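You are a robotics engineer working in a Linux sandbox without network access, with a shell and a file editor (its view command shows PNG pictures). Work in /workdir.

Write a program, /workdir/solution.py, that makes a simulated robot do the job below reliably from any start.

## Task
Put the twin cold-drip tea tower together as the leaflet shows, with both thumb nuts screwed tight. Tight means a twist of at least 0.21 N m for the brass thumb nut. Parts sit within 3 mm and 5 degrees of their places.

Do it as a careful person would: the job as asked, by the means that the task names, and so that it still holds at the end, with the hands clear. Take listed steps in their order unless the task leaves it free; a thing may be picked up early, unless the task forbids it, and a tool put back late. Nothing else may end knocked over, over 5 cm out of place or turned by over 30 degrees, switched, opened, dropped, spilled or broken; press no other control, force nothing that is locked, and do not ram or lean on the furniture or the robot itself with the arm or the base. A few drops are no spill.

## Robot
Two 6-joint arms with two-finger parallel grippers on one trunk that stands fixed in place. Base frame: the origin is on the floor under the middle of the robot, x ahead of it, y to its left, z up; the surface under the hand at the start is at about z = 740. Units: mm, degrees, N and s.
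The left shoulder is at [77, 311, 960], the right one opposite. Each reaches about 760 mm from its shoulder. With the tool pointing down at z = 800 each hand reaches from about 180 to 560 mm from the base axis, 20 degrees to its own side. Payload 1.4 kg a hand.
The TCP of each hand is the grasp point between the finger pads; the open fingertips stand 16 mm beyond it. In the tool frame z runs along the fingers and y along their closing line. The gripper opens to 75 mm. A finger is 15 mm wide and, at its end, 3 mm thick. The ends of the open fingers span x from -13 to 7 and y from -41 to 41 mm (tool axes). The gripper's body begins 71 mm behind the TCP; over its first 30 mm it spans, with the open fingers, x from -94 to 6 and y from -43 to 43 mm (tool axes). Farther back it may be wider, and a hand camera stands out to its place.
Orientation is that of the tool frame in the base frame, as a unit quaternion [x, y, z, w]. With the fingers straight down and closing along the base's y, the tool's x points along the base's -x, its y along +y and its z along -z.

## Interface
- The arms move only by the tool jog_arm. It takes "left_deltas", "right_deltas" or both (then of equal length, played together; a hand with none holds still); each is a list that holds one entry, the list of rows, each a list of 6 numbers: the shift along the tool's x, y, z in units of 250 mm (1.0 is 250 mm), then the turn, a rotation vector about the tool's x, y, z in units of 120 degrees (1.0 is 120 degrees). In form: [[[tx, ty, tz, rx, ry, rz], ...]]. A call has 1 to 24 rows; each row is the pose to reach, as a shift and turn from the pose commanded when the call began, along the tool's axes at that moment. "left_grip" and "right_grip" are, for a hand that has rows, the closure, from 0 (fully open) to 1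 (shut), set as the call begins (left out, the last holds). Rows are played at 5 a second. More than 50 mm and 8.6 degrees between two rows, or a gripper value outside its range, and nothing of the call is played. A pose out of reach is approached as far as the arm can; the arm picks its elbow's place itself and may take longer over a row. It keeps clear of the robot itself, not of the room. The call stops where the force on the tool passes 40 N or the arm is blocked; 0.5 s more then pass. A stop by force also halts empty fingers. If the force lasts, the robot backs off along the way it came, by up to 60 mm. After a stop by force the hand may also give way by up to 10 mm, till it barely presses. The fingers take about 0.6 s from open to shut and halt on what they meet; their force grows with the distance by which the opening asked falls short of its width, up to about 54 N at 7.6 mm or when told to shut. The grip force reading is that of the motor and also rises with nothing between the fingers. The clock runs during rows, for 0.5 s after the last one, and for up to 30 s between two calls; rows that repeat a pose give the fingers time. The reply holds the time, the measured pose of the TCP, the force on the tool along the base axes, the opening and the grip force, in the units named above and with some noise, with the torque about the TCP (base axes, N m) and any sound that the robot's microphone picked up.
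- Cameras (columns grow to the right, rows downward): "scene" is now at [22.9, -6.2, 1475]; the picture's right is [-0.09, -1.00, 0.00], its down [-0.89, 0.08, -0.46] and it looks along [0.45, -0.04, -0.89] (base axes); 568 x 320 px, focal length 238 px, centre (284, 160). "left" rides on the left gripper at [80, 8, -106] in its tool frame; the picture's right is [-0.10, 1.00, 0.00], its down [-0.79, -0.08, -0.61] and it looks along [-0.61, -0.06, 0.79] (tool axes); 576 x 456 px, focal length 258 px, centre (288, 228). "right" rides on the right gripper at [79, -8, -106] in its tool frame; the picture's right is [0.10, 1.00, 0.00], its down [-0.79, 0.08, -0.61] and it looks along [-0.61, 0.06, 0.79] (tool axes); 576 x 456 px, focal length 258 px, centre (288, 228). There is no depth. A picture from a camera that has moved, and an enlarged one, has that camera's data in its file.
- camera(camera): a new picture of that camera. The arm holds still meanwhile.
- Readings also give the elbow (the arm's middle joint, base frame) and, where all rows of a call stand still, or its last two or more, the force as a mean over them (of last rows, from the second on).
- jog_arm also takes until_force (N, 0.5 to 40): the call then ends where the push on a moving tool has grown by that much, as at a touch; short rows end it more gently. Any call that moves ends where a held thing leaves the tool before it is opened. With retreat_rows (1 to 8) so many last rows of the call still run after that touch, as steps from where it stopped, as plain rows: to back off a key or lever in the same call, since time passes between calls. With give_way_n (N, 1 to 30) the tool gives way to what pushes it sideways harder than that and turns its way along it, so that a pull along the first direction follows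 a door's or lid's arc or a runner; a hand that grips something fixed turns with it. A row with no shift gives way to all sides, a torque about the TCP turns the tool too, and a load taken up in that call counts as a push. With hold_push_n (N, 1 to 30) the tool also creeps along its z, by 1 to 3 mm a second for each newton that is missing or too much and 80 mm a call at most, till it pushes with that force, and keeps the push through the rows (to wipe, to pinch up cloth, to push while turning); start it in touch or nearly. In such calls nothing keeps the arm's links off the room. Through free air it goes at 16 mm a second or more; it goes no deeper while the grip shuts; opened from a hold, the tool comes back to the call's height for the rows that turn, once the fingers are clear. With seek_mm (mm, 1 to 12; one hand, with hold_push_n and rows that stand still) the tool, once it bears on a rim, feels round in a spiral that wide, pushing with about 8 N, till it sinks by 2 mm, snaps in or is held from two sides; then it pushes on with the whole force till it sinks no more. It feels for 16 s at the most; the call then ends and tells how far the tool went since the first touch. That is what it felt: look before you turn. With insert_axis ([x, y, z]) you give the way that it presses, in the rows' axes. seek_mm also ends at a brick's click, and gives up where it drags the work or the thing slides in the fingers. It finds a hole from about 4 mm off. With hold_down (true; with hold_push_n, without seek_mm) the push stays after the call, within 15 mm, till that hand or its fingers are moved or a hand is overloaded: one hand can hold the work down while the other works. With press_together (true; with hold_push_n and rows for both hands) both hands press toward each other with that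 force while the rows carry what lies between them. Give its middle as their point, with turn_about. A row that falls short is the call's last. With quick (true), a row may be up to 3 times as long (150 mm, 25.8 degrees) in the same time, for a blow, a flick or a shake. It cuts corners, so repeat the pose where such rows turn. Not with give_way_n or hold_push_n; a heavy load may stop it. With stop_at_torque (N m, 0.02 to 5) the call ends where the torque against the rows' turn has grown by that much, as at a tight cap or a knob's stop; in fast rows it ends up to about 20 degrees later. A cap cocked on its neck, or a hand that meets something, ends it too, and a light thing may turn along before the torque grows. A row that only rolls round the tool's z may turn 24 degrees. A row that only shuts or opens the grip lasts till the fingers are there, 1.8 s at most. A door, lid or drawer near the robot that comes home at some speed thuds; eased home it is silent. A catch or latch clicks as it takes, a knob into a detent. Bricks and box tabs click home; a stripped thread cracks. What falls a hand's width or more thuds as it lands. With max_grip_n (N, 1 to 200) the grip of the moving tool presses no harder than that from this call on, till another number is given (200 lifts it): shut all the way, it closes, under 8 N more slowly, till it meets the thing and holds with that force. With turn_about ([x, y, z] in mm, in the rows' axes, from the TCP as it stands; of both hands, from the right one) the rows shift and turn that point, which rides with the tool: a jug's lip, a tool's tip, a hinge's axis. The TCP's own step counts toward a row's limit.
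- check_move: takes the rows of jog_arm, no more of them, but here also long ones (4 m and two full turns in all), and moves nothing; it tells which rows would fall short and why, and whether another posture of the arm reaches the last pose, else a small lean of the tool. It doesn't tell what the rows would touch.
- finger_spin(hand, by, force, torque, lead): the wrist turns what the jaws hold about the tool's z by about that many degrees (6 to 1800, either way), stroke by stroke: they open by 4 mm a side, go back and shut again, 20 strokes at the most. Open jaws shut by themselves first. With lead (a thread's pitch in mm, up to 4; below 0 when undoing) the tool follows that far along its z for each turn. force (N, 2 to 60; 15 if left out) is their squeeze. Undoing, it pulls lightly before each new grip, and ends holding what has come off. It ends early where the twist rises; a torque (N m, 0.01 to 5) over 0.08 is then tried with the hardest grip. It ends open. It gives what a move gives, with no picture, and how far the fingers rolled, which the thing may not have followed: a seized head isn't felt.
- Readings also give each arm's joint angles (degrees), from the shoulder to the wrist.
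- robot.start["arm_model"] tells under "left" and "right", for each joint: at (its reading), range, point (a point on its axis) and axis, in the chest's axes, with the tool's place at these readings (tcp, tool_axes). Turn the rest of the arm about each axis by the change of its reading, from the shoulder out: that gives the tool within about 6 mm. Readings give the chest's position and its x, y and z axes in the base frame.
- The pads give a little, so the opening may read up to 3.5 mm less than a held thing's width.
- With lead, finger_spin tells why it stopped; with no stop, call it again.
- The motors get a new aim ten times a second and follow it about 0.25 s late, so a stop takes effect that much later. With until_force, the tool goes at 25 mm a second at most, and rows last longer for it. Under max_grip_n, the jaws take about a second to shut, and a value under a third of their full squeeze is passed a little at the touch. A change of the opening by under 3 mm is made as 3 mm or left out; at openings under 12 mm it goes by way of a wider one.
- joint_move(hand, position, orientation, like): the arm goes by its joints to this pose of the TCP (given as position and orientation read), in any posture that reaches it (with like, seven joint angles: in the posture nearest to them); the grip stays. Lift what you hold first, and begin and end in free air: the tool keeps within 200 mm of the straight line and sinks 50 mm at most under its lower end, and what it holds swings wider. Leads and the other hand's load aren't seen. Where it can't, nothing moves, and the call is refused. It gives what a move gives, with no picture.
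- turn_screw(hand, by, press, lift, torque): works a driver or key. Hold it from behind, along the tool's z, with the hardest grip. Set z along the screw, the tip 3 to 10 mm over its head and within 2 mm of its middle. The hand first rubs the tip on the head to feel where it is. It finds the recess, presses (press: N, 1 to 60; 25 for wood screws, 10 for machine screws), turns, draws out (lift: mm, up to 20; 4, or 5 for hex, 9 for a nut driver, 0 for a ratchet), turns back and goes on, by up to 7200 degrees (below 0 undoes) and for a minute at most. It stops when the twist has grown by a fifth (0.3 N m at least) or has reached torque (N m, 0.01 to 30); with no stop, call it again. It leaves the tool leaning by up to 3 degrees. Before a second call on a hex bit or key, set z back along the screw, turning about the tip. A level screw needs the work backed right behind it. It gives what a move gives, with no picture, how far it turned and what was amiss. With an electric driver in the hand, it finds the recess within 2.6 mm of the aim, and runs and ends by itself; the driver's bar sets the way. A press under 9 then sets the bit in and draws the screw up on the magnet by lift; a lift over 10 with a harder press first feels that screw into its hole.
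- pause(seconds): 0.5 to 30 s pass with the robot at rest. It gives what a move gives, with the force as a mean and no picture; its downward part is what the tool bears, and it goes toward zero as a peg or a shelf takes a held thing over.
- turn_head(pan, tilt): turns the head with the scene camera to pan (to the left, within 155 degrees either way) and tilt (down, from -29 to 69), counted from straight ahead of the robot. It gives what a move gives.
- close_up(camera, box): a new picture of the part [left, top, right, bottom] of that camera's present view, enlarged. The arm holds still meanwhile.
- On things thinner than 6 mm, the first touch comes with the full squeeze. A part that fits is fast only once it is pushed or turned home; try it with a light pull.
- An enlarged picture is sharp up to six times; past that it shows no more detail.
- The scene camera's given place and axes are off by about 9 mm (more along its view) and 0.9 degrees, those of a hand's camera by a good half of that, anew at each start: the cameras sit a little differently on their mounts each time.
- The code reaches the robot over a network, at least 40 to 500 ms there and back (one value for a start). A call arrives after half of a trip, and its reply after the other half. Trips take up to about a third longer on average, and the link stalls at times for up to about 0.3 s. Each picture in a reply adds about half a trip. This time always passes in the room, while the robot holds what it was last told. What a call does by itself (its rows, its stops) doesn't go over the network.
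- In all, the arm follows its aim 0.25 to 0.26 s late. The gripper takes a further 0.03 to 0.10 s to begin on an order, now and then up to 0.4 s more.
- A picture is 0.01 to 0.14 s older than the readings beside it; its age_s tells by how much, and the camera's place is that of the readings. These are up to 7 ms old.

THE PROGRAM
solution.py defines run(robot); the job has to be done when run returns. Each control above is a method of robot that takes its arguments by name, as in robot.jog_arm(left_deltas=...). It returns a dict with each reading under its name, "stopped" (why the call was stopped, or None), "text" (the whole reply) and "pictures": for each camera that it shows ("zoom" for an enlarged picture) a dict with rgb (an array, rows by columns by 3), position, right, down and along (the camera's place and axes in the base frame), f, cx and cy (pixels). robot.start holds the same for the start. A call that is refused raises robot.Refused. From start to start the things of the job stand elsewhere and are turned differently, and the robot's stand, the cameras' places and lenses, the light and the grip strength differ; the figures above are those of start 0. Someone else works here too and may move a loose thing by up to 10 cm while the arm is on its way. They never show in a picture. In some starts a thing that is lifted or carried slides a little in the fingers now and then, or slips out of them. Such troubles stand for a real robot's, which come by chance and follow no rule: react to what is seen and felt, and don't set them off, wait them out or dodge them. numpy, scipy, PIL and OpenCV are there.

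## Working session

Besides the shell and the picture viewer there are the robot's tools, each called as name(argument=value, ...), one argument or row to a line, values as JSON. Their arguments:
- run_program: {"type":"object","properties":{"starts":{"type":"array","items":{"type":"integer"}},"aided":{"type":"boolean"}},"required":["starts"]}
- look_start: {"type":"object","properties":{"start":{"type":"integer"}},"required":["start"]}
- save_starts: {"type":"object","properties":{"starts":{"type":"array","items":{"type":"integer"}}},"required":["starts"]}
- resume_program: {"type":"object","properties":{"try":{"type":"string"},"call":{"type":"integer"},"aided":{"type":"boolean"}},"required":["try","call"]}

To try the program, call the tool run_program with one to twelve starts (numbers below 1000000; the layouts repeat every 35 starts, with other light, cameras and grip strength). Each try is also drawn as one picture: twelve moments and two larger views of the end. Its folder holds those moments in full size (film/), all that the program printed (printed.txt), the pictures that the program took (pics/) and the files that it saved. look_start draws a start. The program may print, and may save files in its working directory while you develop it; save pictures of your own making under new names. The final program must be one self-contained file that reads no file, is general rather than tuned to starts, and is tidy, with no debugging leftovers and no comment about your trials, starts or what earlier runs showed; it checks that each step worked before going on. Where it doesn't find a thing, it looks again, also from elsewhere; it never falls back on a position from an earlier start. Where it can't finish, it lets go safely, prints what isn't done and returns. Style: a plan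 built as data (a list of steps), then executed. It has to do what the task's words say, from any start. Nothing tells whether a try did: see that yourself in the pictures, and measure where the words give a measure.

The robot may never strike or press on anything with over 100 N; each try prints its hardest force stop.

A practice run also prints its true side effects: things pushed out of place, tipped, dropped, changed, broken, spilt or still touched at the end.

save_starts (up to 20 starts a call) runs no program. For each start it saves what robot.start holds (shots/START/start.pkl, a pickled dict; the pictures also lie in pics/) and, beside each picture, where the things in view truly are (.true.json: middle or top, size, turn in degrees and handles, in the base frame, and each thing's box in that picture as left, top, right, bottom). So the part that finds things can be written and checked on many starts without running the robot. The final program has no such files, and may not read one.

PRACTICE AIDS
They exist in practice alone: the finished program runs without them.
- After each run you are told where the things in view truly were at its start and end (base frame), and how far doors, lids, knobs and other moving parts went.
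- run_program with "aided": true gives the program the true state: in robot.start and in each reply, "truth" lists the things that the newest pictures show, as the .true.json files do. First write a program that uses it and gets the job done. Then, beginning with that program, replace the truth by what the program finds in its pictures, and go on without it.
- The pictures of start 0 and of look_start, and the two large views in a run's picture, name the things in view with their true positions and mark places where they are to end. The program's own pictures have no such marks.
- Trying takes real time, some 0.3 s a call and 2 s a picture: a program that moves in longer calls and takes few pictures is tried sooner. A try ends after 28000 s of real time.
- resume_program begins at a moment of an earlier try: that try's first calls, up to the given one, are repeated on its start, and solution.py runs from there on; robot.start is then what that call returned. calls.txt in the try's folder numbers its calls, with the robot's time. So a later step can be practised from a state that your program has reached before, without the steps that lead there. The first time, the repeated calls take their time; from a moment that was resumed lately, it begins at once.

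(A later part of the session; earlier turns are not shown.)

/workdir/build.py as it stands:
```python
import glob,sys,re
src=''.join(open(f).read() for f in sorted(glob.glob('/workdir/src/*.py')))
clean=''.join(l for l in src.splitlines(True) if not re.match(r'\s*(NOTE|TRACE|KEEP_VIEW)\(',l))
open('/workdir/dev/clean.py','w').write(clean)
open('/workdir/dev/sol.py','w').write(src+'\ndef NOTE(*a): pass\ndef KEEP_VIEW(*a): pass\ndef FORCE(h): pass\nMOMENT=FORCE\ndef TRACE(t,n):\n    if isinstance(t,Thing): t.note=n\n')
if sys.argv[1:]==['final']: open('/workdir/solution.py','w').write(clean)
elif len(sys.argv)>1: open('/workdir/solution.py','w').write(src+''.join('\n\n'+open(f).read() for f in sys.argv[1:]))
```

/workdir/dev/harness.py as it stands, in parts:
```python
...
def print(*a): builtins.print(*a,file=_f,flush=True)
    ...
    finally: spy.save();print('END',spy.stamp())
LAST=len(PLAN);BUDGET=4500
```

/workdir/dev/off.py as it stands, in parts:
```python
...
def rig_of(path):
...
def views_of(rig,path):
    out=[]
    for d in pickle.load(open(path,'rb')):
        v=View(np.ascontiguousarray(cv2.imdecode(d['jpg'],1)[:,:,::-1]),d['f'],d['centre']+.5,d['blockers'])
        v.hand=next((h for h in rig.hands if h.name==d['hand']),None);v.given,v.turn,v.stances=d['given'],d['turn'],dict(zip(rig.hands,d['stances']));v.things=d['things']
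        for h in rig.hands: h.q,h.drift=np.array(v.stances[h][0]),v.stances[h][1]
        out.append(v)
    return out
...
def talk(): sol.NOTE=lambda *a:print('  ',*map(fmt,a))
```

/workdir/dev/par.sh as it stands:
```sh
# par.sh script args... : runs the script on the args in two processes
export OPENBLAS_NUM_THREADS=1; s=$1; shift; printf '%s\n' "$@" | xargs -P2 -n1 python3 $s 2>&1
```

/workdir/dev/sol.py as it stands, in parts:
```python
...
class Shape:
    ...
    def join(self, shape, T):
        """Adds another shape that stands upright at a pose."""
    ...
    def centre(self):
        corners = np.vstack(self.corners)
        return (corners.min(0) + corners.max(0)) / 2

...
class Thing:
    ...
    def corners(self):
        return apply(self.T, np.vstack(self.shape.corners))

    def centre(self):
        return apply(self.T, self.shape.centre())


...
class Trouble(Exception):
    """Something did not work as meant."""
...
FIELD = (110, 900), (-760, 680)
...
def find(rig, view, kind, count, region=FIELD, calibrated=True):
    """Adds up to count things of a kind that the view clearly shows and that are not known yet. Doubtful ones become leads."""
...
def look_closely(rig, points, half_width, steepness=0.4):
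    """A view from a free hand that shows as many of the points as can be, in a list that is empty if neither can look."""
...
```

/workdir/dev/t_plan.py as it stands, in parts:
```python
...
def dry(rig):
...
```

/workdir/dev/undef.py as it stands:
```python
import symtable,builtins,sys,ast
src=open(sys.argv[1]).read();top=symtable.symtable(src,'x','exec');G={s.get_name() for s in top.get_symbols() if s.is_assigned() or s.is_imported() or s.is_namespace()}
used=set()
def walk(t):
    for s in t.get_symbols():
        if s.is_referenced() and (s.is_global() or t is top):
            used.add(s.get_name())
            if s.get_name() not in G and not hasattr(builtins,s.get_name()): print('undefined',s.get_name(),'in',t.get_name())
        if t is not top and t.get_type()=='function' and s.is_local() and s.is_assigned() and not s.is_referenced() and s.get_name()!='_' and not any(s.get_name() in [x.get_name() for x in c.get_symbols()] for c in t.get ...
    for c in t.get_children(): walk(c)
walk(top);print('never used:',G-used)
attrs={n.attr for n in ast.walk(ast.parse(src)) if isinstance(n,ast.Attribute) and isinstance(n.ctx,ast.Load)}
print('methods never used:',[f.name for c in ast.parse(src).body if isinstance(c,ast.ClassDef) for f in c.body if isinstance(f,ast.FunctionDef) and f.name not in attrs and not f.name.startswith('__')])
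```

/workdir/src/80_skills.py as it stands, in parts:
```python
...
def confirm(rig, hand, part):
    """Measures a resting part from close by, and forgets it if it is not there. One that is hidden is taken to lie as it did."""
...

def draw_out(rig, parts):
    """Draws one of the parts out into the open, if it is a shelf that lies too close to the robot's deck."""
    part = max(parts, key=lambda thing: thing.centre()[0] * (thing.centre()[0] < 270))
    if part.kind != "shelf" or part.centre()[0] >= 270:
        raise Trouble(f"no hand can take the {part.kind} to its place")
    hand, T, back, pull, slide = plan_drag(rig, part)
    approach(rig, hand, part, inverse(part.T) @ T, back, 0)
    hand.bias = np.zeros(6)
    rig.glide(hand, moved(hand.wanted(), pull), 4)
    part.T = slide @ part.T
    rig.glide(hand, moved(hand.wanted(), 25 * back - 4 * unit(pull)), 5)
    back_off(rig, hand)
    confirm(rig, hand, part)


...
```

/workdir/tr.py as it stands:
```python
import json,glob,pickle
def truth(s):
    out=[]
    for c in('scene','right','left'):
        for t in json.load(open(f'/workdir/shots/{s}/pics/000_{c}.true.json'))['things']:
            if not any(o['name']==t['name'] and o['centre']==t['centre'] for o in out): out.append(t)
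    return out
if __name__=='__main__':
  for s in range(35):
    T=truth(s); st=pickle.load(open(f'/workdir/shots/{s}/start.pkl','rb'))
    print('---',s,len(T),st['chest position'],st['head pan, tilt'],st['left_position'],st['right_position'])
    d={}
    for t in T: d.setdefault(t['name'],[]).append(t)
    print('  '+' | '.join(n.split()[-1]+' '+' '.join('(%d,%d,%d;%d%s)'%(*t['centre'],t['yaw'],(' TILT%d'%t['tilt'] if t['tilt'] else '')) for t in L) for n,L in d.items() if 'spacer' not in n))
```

```bash
cd /workdir; cat src/65_calibration.py; sed -n 278,308p src/50_rig.py
```

```text
# ---------------------------------------------------------------------------- taking stock

UNSURVEYED = Thing(Shape().box(*FIELD, (TABLE, TABLE + 100)), np.eye(4))


def viewpoints(rig, hand, target, distances, margin, count=2500):
    """Postures with room around them from which a hand's camera has the target just above the fingers."""
    forward = unit(rig.random.normal(size=(count, 3)))
    forward[:, 2] = -np.abs(forward[:, 2])
    right = unit(np.cross(forward, rig.random.normal(size=(count, 3))))
    places = target - forward * rig.random.uniform(*distances, (count, 1))
    cameras = pose(np.stack([right, np.cross(forward, right), forward], -1), places) @ spin(0, -12 * DEG)
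    q = hand.angles_for(cameras @ inverse(hand.mount @ hand.eye_error))
    q = q[leeway(q) > 6]
    return q[rig.room(hand, q, hand.width, rig.obstacles(hand), hand.load(), margin) >= margin - 0.1]


def tour(q, count, start):
    """Some of the postures that differ most from each other, in a short order."""
    chosen = [q[np.linalg.norm(q - q.mean(0), axis=1).argmax()]]
    while len(chosen) < count:
        chosen.append(q[np.linalg.norm((q[:, None] - chosen) / q.std(0) ** 0.5, axis=2).min(1).argmax()])
    for _ in range(count):
        start = chosen.pop(np.abs(chosen - start).max(1).argmin())
        yield start


def swings_about(base, angles):
    """The steps that raise or lower a camera about the base, whose pose is given in the camera's frame."""
    pivot = shift(*apply(base, SLAB * UP))
    return pivot @ spin(0, angles) @ inverse(pivot)


def refit_head(fit, sighting):
    """Fits the head's view of the base anew from several elevations and keeps the best; the flat slab allows more than one."""
    before, error, outcomes = fit.x, fit.pose(fit.head), []
    for swing in swings_about(inverse(fit.pose(sighting.camera)) @ fit.pose(sighting.node), np.linspace(-1.2, 1.2, 7) * DEG):
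        fit.x, fit.cache = before.copy(), {}
        fit.x[fit.head.columns] = np.linalg.solve(fit.head.basis, twist_of(error @ swing))
        for _ in range(5):
            fit.measure(sighting, 2)
            fit.solve(1)
        outcomes.append((sighting.quality, fit.x))
        NOTE("head", sighting.quality * 100, twist_of(inverse(error) @ fit.pose(fit.head))[3] / DEG)
    fit.x, fit.cache = max(outcomes, key=lambda outcome: outcome[0])[1], {}


def calibrate(rig, base, overview):
    """Finds the errors of the joints and of the three cameras from many views of the tower's base."""
    fit = Fit(rig, {base: 25}, calibrated=False)
    rough = fit.spot(overview, base)
    for hand in rig.hands:
        postures = viewpoints(rig, hand, apply(base.T, (0, 0, 90)), (240, 450), 50, 9000)
        if len(postures) < 12:
            raise Trouble(f"the {hand.name} hand cannot look at the base")
        seen = 0
        for q in tour(postures, 9, hand.aim):
            rig.travel(hand, q, margin=45)
            view = rig.look(hand, base.corners(), 45)
            seen += fit.spot(view, base, least=0.45).used
            view.forget()
        rig.travel(hand, PARKED, margin=45)
        if seen < 6:
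            raise Trouble(f"the {hand.name} hand's camera could not be calibrated")
    sharp = fit.spot(rig.look(None, base.corners()), base, least=0.5)
    if not sharp.used:
        raise Trouble("the base has not stayed in its place")
    fit.sightings = [sighting for sighting in fit.sightings if sighting is not rough]
    refit_head(fit, sharp)
    fit.polish(2)
    TRACE(fit, "calibration")
    fit.adopt()
    fit.commit()
    rig.head_swing = twist_of(swings_about(inverse(rig.eye(None)) @ base.T, 0.35 * DEG))


def tower_corners(rig):
    return np.vstack([thing.corners() for thing in rig.tower()])


def follow_tower(rig, view):
    """Checks in a view from the head that the tower has not moved, and finds it again if it has."""
    outcomes = []
    for reach in (2, 12, 50, 50):
        fit = Fit(rig, {rig.base: reach})
        fit.random = rig.random
        sighting = fit.spot_tower(view, least=0.45)
        NOTE("tower", reach, sighting.quality, sighting.count, twist_of(inverse(rig.base.T) @ fit.pose(fit.anchor(rig.base))))
        outcomes.append((sighting.quality - 0.05 * (reach > 2), fit, sighting.used))
        if sighting.quality > 0.62 or reach == 2 and sighting.count < 150:
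            break
    _, fit, seen = max(outcomes, key=lambda outcome: outcome[0])
    ends = [(side * ROD_X, 0, 0) for side in SIDES]
    if np.abs(apply(fit.pose(fit.anchor(rig.base)), ends) - apply(rig.base.T, ends)).max() > 2:
        fit.commit()
    return seen or len(outcomes) == 1


def lacking(rig):
    kinds = [thing.kind for thing in rig.things]
    return {kind: count - kinds.count(kind) for kind, count in STOCK.items() if kinds.count(kind) < count}


def forget(rig, part):
    """Gives a part up as lost; it may now lie anyhow."""
    rig.things.remove(part)
    rig.leads.append((part.kind, part.centre()))
    rig.lost.add(part.kind)


def caddy_of(rig):
    return next((thing for thing in rig.things if thing.kind == "caddy"), None)


def in_caddy(caddy, thing):
    return caddy is not None and any(kind == thing.kind and np.linalg.norm(apply(caddy.T, at) - thing.T[:3, 3]) < 12 for kind, *at in CADDY_PLACES)


def gather(rig, view, region=FIELD, hints=()):
    """Adds those of the lacking things that a view shows: on the table, in the caddy or at a hinted pose."""
    region = np.clip(region, rig.map.extent[:, :1], rig.map.extent[:, 1:])
    for kind in STOCK:
        caddy = caddy_of(rig)
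        guesses = [(k, caddy.T @ shift(*at)) for k, *at in CADDY_PLACES if caddy] + list(hints)
        for thing in [Thing(SHAPES[k], T, k) for k, T in guesses if k == kind]:
            if kind in lacking(rig) and not overlaps(thing, [t for t in rig.things if t.kind == kind]):
                fit = Fit(rig, {thing: 3})
                sighting = fit.spot(view, thing, least=0.68)
                fit.commit()
                if sighting.used and sighting.count > 25 and standing(thing.T):
                    rig.things.append(thing)
                    NOTE("guessed", kind, thing.centre(), sighting.quality, sighting.count)
        while kind in lacking(rig) and find(rig, view, kind, lacking(rig)[kind], region):
            if kind == "caddy":
                rig.things += [Thing(SHAPES[k], caddy_of(rig).T @ shift(*at), k) for k, *at in rig.caddy_load]


def patches_to_search(rig):
    """Patches of points all over the table, first those of which the head saw least."""
    patches = []
    for x, y in itertools.product((230, 440, 650), (-480, -240, 0, 240, 480)):
        patch = np.array(list(itertools.product(np.arange(x - 80, x + 110, 20), np.arange(y - 120, y + 130, 20), [TABLE + 15])), float)
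        unseen = rig.map.unseen(patch, rig.things)
        urgency = unseen.mean() - 0.0016 * np.hypot(x - 230, (y + 350) / 3) + 0.03 * rig.random.normal()
        patches.append((urgency, np.vstack([patch[unseen], patch[::3]])))
    return [patch for _, patch in sorted(patches, key=lambda entry: -entry[0])]


def around(point, distance):
    return point + distance * np.vstack([np.eye(3), -np.eye(3)])


def look_closely(rig, points, half_width, steepness=0.4):
    """A view from a free hand that shows as many of the points as can be, in a list that is empty if neither can look."""
    target = (points.min(0) + points.max(0)) / 2
    for hand in sorted(rig.hands, key=lambda h: -h.side * target[1]):
        q = viewpoints(rig, hand, target, (2 * half_width + 60, 2 * half_width + 160), 35)[:120]
        if len(q) and not hand.held:
            eyes = (hand.true_frames(q)[:, 6] @ hand.mount)[:, :3, 3]
            things = planes_of(t for t in rig.things + [DECK] if np.linalg.norm(t.centre() - target) > 30)
            merits = [steepness * unit(eye - target)[2] - hidden(points, eye, things).mean() for eye in eyes]
            rig.travel(rig.other(hand), PARKED)
            rig.travel(hand, q[np.argmax(merits + 0.04 * rig.random.normal(size=len(q)))], FULL_WIDTH)
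            return [rig.look(hand, around(target, half_width))]
    return []


def take_stock(rig, hints=()):
    """Checks all that is known from above, and looks for what is lacking, from close by if need be."""
    for hand in rig.hands:
        rig.travel(hand, PARKED)
    view, caddy = overhead(rig), caddy_of(rig)
    rig.map = TableMap(rig, view)
    if not follow_tower(rig, view):
        raise Trouble("the tower is not to be seen")
    for thing in [thing for thing in rig.loose() if not in_caddy(caddy, thing)]:
        fit = Fit(rig, {thing: 1.5})
        sighting = fit.spot(view, thing, least=0.5)
        if not sighting.used and sighting.count > 25:
            NOTE("gone", thing.kind, thing.centre(), sighting.quality, sighting.count)
            load = [t for t in rig.loose() if thing is caddy and in_caddy(caddy, t)]
            if thing is caddy:
                rig.caddy_load = [(t.kind, *apply(inverse(caddy.T), t.T[:3, 3])) for t in load]
            rig.things = [t for t in rig.things if t not in load + [thing]]
    gather(rig, view, hints=hints)
    rig.map.look_past(thing for thing in rig.loose() if thing.kind not in BULKY and not in_caddy(caddy_of(rig), thing))
    rig.fences = [UNSURVEYED]
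    try:
        leads, rig.leads = rig.leads + [(kind, apply(T, SHAPES[kind].centre())) for kind, T in hints], []
        searches = [({kind}, around(place + 15 * UP, 25)) for kind, place in leads[:8]]
        for kinds, points in searches + [(set(STOCK) - {"leaflet", "rack"}, patch) for patch in patches_to_search(rig)]:
            if kinds & set(lacking(rig)):
                NOTE("searching", str(lacking(rig)), points.mean(0))
                for view in look_closely(rig, points, 150):
                    gather(rig, view, points.mean(0)[:2, None] + (-200, 200), hints)
        rig.lost |= set(lacking(rig))
        for hand in rig.hands:
            rig.travel(hand, PARKED)
    finally:
        rig.fences = []


def survey(rig, _):
    """Parks the arms high above whatever stands on the table, calibrates them, and finds all things."""
    rig.things, rig.base, rig.map, rig.leads, rig.caddy_load = [], None, None, [], CADDY_PLACES
    for hand in rig.hands:
        if np.abs(hand.aim - PARKED).max() > 5 * DEG:
            lifted = np.maximum(hand.q - np.array([0, 22, 0, 0, 0, 0]) * DEG, LIMITS[0])
            rig.swing(hand, [lifted, np.r_[min(lifted[0], -35 * DEG), lifted[1:]], PARKED], FULL_WIDTH)
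    rig.turn_head(-5 + rig.variety * rig.random.normal(), 59)
    view = overhead(rig)
    find(rig, view, "leaflet", 1, calibrated=False)
    for base in find(rig, view, "base", 1, calibrated=False):
        base.T, rig.fences = base.T @ spin(2, np.pi * (base.T[0, 0] > 0)), [UNSURVEYED]
        try:
            calibrate(rig, base, view)
        except Trouble:
            for hand in rig.hands:
                rig.travel(hand, PARKED, margin=45)
            raise
        rig.things, rig.base, base.seat = [base], base, np.eye(4)
        return take_stock(rig)
    raise Trouble("the base is not to be seen")
    def turn_head(self, pan, tilt):
        self.call("turn_head", pan=pan, tilt=tilt)
        self.head_lens = self.call("camera", camera="scene")["pictures"]["scene"]

    def eye(self, hand):
        """Pose of a hand's camera, or of the head's for no hand."""
        return hand.eye() if hand else camera_pose(self.head_lens) @ self.head_error

    def pixels(self, hand, points):
        lens, local = hand.lens if hand else self.head_lens, apply(inverse(self.eye(hand)), points)
        return local[:, :2] / np.maximum(local[:, 2:], 1) * lens["f"] + (lens["cx"], lens["cy"])

    def snap(self, hand, box):
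        return self.call("close_up", camera=hand.name if hand else "scene", box=[int(v) for v in box])["pictures"]["zoom"]

    def look(self, hand, points=None, border=8):
        """A view from a hand's camera or the head's, enlarged so that the points fill it."""
        size = np.array((hand.lens if hand else self.head_lens)["rgb"].shape[1::-1])
        pixels = np.array([(0, 0), size]) if points is None else np.clip(self.pixels(hand, points), 0, size)
        span = size * np.clip(((np.ptp(pixels, axis=0) + 2 * border) / size).max(), 1 / 6, 1)
        low = np.clip((pixels.min(0) + pixels.max(0) - span) / 2, 0, size - span)
        picture = self.snap(hand, np.r_[low, low + span].round())
        return self.view(hand, picture["rgb"], picture["f"], (picture["cx"], picture["cy"]), camera_pose(picture))

    def view(self, hand, rgb, f, centre, given, turn=np.eye(4)):
        parts = [DECK] + [part for h in self.hands for part in h.parts()]
        blockers = grown(planes_of(parts), 2 if hand else 4) @ self.eye(hand) @ turn
        view = View(rgb, f, centre, blockers[blockers[..., 3].max(1) > 0])
        view.hand, view.given, view.turn, view.stances = hand, given, turn, {h: (tuple(h.q), h.drift) for h in self.hands}
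        return view
```

```bash
cd /workdir; grep -n -i "shelf" runs/034_start179/out.txt | head -60; grep shelf runs/034_start179/truth.txt | head -20
```

```text
16:  #68 found shelf [202.14 314.86 756.56] 0.45 [0.97 0.97 73] 1.84
17:  #68 found shelf [342.01 419.27 746.49] 12.42 [0.9 0.68 165] 1.28
265:STEP 6 fit part: shelf at 0 mm along, 122 mm up
266:fit part: shelf at 0 mm along, 122 mm up: no hand can take the shelf to its place
268:fit part: shelf at 0 mm along, 122 mm up: no hand can take the shelf to its place
270:fit part: shelf at 0 mm along, 122 mm up: no hand can take the shelf to its place
272:fit part: shelf at 0 mm along, 122 mm up: no hand can take the shelf to its place
274:fit part: shelf at 0 mm along, 122 mm up: no hand can take the shelf to its place
276:fit part: shelf at 0 mm along, 122 mm up: no hand can take the shelf to its place
278:fit part: shelf at 0 mm along, 122 mm up: no hand can take the shelf to its place
280:fit part: shelf at 0 mm along, 122 mm up: no hand can take the shelf to its place
282:fit part: shelf at 0 mm along, 122 mm up: no hand can take the shelf to its place
284:fit part: shelf at 0 mm along, 122 mm up: no hand can take the shelf to its place
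286:fit part: shelf at 0 mm along, 122 mm up: no hand can take the shelf to its place
288:fit part: shelf at 0 mm along, 122 mm up: no hand can take the shelf to its place
#0 walnut shelf [200.0, 314.0, 758.0] -84.0 0
#0 walnut shelf [337.0, 415.0, 752.0] 85.0 13
#192 walnut shelf [200.0, 314.0, 758.0] -84.0 0
#192 walnut shelf [337.0, 415.0, 752.0] 85.0 13
```

```bash
cd /workdir; cat > /tmp/e.py <<'E'
import sys
sys.path[:0]=['dev'];from ed import sub
sub('80_skills.py','''def draw_out(rig, parts):
    """Draws one of the parts out into the open, if it is a shelf that lies too close to the robot's deck."""
    part = max(parts, key=lambda thing: thing.centre()[0] * (thing.centre()[0] < 270))
    if part.kind != "shelf" or part.centre()[0] >= 270:
        raise Trouble(f"no hand can take the {part.kind} to its place")
''','''def draw_out(rig, parts):
    """Draws out a shelf that lies too close to the robot's deck. Other parts that no hand can take are measured anew."""
    part = max(parts, key=lambda thing: thing.centre()[0] * (thing.centre()[0] < 270))
    if part.kind != "shelf" or part.centre()[0] >= 270:
        for part in parts:
            for view in look_closely(rig, part.corners()[::5], 130):
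                confirm(rig, view.hand, part)
        raise Trouble(f"no hand can take the {part.kind} to its place")
''')
E
python3 /tmp/e.py; python3 build.py; cat > /tmp/t.py <<'E'
import sys;sys.path[:0]=['/workdir/dev']
from off import *
run='/workdir/runs/034_start179'
rig=rig_of(sorted(glob.glob(run+'/ck_*'))[0]);talk()
v=views_of(rig,sorted(glob.glob(run+'/v/*_map.pkl'))[0])[0]
rig.things=[t for t in rig.things if t.kind!='shelf']
find(rig,v,'shelf',2)
import t_plan
print(' '.join(t_plan.dry(rig)))
E
OPENBLAS_NUM_THREADS=1 python3 /tmp/t.py
```

```text
   found shelf [202.09 314.69 756.77] 0.52 [0.97 0.96 73] 1.83
   lead shelf [358 675.7 758.34] 1.70 [0.51 0.67 59] 0.92
   lead shelf [326.01 675.65 758.33] 1.93 [0.51 0.62 51] 0.78
   lead shelf [269.97 670.8 753.84] 1.40 [0.5 0.6 42] 0.64
   lead shelf [286.73 675.5 758.57] 1.93 [0.5 0.52 43] 0.58
FL:R-30/0>(520,-350) sp:l60/5 sp:l60/5 fl:l60/12 fl:r-10/9 DRAG:l60 SH:L0@0/9>(320,125) sh:r48@60/2 ch:r40/12 ch:l60/10 fi:l30/12 fi:l50/11 sp:l40/5 sp:l50/5 sh:none nu:l80/11 nu:l80/11 S:l50/129 S:r49/129 ta:l40/12 ta:r40/12 li:r50/5 li:r50/5 ne:l80/10 ne:l70/9
```

```bash
cd /workdir; sed -n 8,45p runs/034_start179/out.txt; cat > /tmp/t.py <<'E'
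import sys;sys.path[:0]=['/workdir/dev']
from off import *
run='/workdir/runs/034_start179'
rig=rig_of(sorted(glob.glob(run+'/ck_*'))[0]);talk()
v=views_of(rig,sorted(glob.glob(run+'/v/*_map.pkl'))[0])[0]
rig.things=[t for t in rig.things if t.kind in('base','leaflet','caddy','rack')]
find(rig,v,'shelf',2,np.clip(FIELD, rig.map.extent[:, :1], rig.map.extent[:, 1:]))
E
OPENBLAS_NUM_THREADS=1 python3 /tmp/t.py; ls runs/034_start179/v | head
```

```text
  #59 head 77.74 -0.00
  #59 head 77.28 0.03
  #59 head 70.54 0.84
  #59 calibration ba:0.77/402 | ba:0.72/377 | ba:0.79/405 | ba:0.80/416 | ba:0.79/401 | ba:0.77/465 | ba:0.79/355 | ba:0.86/405 | ba:0.87/402 | ba:0.79/331 | ba:0.79/343 | ba:0.81/467 | ba:0.80/452 | ba:0.81/417 | ba:0.77/399 | ba:0.81/408 | ba:0.79/347 | ba:0.71/367 | ba:0.78/325 | ba:0.78/494
  #68 tower 2 0.80 402 [0.07 0.12 0 0 0 0.09]
  #68 found leaflet [682.05 57.54 872.5] 0.00 [0.96 1.16 89] 1.91
  #68 found caddy [480.18 328.71 780] 0.00 [0.66 1.03 256] 1.61
  #68 found rack [419.02 -302.72 754] 0.00 [0.79 1.28 156] 1.74
  #68 found shelf [202.14 314.86 756.56] 0.45 [0.97 0.97 73] 1.84
  #68 found shelf [342.01 419.27 746.49] 12.42 [0.9 0.68 165] 1.28
  #68 found tank [313.04 -44.5 787.63] 0.62 [0.63 0.97 111] 1.58
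  #68 found tank [322.54 -349.42 786.17] 0.60 [0.65 0.93 101] 1.58
  #68 found chamber [213.83 -217.94 775.18] 0.83 [0.79 0.82 73] 1.61
  #68 found chamber [606.64 -370.91 774.45] 0.20 [0.65 0.98 71] 1.60
  #68 found lid [552.98 -281.27 749.48] 0.22 [0.92 1.01 46] 1.87
  #68 found lid [283.61 -553.65 749.44] 0.25 [0.88 0.95 46] 1.82
  #68 found filter [328.68 -179.45 773.29] 0.60 [0.84 0.85 57] 1.69
  #68 found filter [230.43 -323.27 773.3] 0.72 [0.76 0.85 58] 1.61
  #68 found flask [300.5 82.37 779.62] 1.53 [0.82 0.87 57] 1.69
  #68 found flask [207.93 -45.83 779.49] 0.12 [0.83 0.75 47] 1.59
CK done 0 [#68 t110 real157 cpu17 253MB]
STEP 1 bring forward: table
  #68 grasp right -3.02 0.13 [207.93 -45.75 739.99] [40 58 3] 30.00 [0.75 -1.3 42.6] [520 -350 740]
  #72    locate flask 3 [0.89 0.87] [96 113]
  #72    locate flask 12 [0.89 0.87] [96 113]
  #72 confirm fl:0.89/96 | fl:0.87/113
  #72 confirmed [0.22 0.38 0.12 -0.08 -0.1 0]
  #73    flipped False
bring forward: table: the right arm fell short
  #86 tower 2 0.80 399 [0.06 0.04 0 0 0 0.05]
CK done 1 [#86 t147 real198 cpu24 253MB]
STEP 2 fit part: spacer at -112 mm along, 22 mm up
  #86 grasp left 13.70 4.95 [459.95 236.03 748] [86 24 0] 60.00 [0 0 86] [490.43 134.43 762]
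  #90    locate spacer 3 [0.87 0] [149 9]
  #90    locate spacer 12 [0.87 0] [149 9]
  #90 confirm sp:0.87/149 | sp:0.00/9
  #90 confirmed [0.6 -1.08 0.03 -0.36 0.08 -0]
  #91    flipped False
   found shelf [202.16 314.88 756.53] 0.52 [0.97 0.96 73] 1.83
   found shelf [338.17 413.92 753.9] 12.98 [0.87 0.72 165] 1.28
0059_calibration.jpg
0059_calibration.pkl
0068_map.jpg
0068_map.pkl
0072_confirm.jpg
0072_confirm.pkl
0086_map.jpg
0086_map.pkl
0090_confirm.jpg
0090_confirm.pkl
```

```bash
cd /workdir; cat > /tmp/t.py <<'E'
import sys;sys.path[:0]=['/workdir/dev']
from off import *
run='/workdir/runs/034_start179'
rig=rig_of(sorted(glob.glob(run+'/ck_*'))[0]);talk()
v=views_of(rig,sorted(glob.glob(run+'/v/*_map.pkl'))[0])[0]
rig.things=[t for t in rig.things if t.kind!='shelf']
find(rig,v,'shelf',2,np.clip(FIELD, rig.map.extent[:, :1], rig.map.extent[:, 1:]))
import t_plan
print(' '.join(t_plan.dry(rig)))
E
OPENBLAS_NUM_THREADS=1 python3 /tmp/t.py
```

```text
   found shelf [202.16 314.88 756.53] 0.52 [0.97 0.96 73] 1.83
   found shelf [339.34 415.56 752.78] 12.42 [0.87 0.69 165] 1.26
FL:R-30/0>(520,-350) sp:l60/5 sp:l60/5 fl:l60/12 fl:r-10/9 sh~:r52@130/4 ch:r40/12 ch:l60/10 fi:l30/12 fi:l50/11 sp:l40/5 sp:l50/5 DRAG:l60 SH:L0@0/9>(320,125) sh:r48@0/8 nu:l80/11 nu:l80/11 S:l50/129 S:r49/129 ta:l40/12 ta:r40/12 li:r50/5 li:r50/5 ne:l80/10 ne:l70/9
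```

```bash
cd /workdir; timeout 560 bash dev/par.sh dev/t_plan.py $(cat dev/layouts.txt | cut -d' ' -f1-18)
```

```text
028_start105 0 [443   2] 141 TA~:R-70/11>(320,-175) 23s
028_start108 3 [250 -34] 101 CH~:R90/10>(563,-418) LI:R-10/12>(445,-125) 25s
028_start107 2 [364 -24] -125 DRAG:l60 LI:R-10/12>(595,-400) 51s
028_start110 5 [388  25] 93 TA~:R120/12>(297,-185) 23s
028_start111 6 [443 -31] -132 SH:L0@30/9>(345,75) 22s
028_start109 4 [461  23] -105 BLOCKER TA:L30/12>(370,175) SH~:L0@0/7>(270,75) sh:r48@60/2 DRAG:l59 SH:L0@0/9>(270,-25) 57s
028_start112 7 [411 151] -178  20s
028_start113 8 [404 -38] 90  23s
028_start114 9 [488  57] -107  20s
028_start115 10 [348 -93] -103 CH~:R130/9>(302,-343) 29s
028_start116 11 [464 -10] 93 TA:R50/12>(320,100) sh:l48@60/1 23s
029_start117 12 [ 382 -120] 93  28s
029_start118 13 [317 -53] 141 DRAG:l60 SH:L0@60/9>(320,425) 54s
029_start119 14 [ 349 -139] -90 FI:L-10/12>(470,400) FI:R-40/9>(245,-350) LI:R0/12>(320,-475) 29s
029_start120 15 [447 -87] 90 TA:L70/12>(370,450) 24s
029_start122 17 [461   7] 93 FL:L40/12>(320,125) 22s
029_start121 16 [354 -82] 96 DRAG:l60 53s
029_start123 18 [421   4] -159  22s
```

```bash
cd /workdir; timeout 560 bash dev/par.sh dev/t_plan.py $(cat dev/layouts.txt | cut -d' ' -f19-) 25 30 31 32 34
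```

```text
029_start125 20 [494 -37] 162  22s
029_start126 21 [330 -33] 91 FL:L-10/7>(445,75) FI:R-20/10>(545,-400) LI:R-30/9>(595,-475) 30s
029_start124 19 [432 -42] 155 DRAG:l60 SH:L32@50/7>(295,-200) 55s
029_start127 22 [323  44] 91 FI:L0/12>(470,150) 23s
029_start128 23 [442  60] -162 DRAG:r60 56s
030_start145 5 [393  21] 92 BLOCKER LI:R20/12>(570,-275) TA~:R120/12>(297,-210) 27s
030_start141 1 [480  49] -106 TA:L40/12>(395,175) FL:R50/12>(295,-75) BLOCKER TA:R40/12>(420,-375) SH:L0@0/9>(320,-25) DRAG:r46 SH:R-8@80/6>(295,-25) 65s
030_start164 24 [416 -37] 100 FL:R-10/12>(270,-50) SH:R52@60/8>(270,-150) 22s
032_start166 26 [460 -13] 100 FL:R-10/12>(345,-400) BLOCKER LI:L40/12>(395,175) SH:R56@130/5>(295,-100) 29s
032_start167 27 [339 145] -170  26s
030_start168 28 [487  35] -109 LI:R20/12>(295,-50) 24s
030_start173 33 [354 -11] -173  23s
25 25 [425 -28] -162  18s
030_start169 29 [333 -82] 179 DRAG:r60 57s
30 30 [400 -40] 90  19s
31 31 [491  78] 91  18s
32 32 [465 -83] 92 FI:R30/12>(470,-325) SH:L0@30/9>(270,-25) 22s
34 34 [346  34] 177  20s
```

```bash
cd /workdir; sed -i 's/BUDGET=4500/BUDGET=6500/' dev/harness.py; python3 build.py; python3 dev/undef.py dev/clean.py | head -5; python3 build.py dev/harness.py; rm -rf old/src_h; cp -r src old/src_h
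```

```text
unused angles in steps
unused frames in points
unused local in clearance
unused marks in rows_along
unused shape in resting_poses
```

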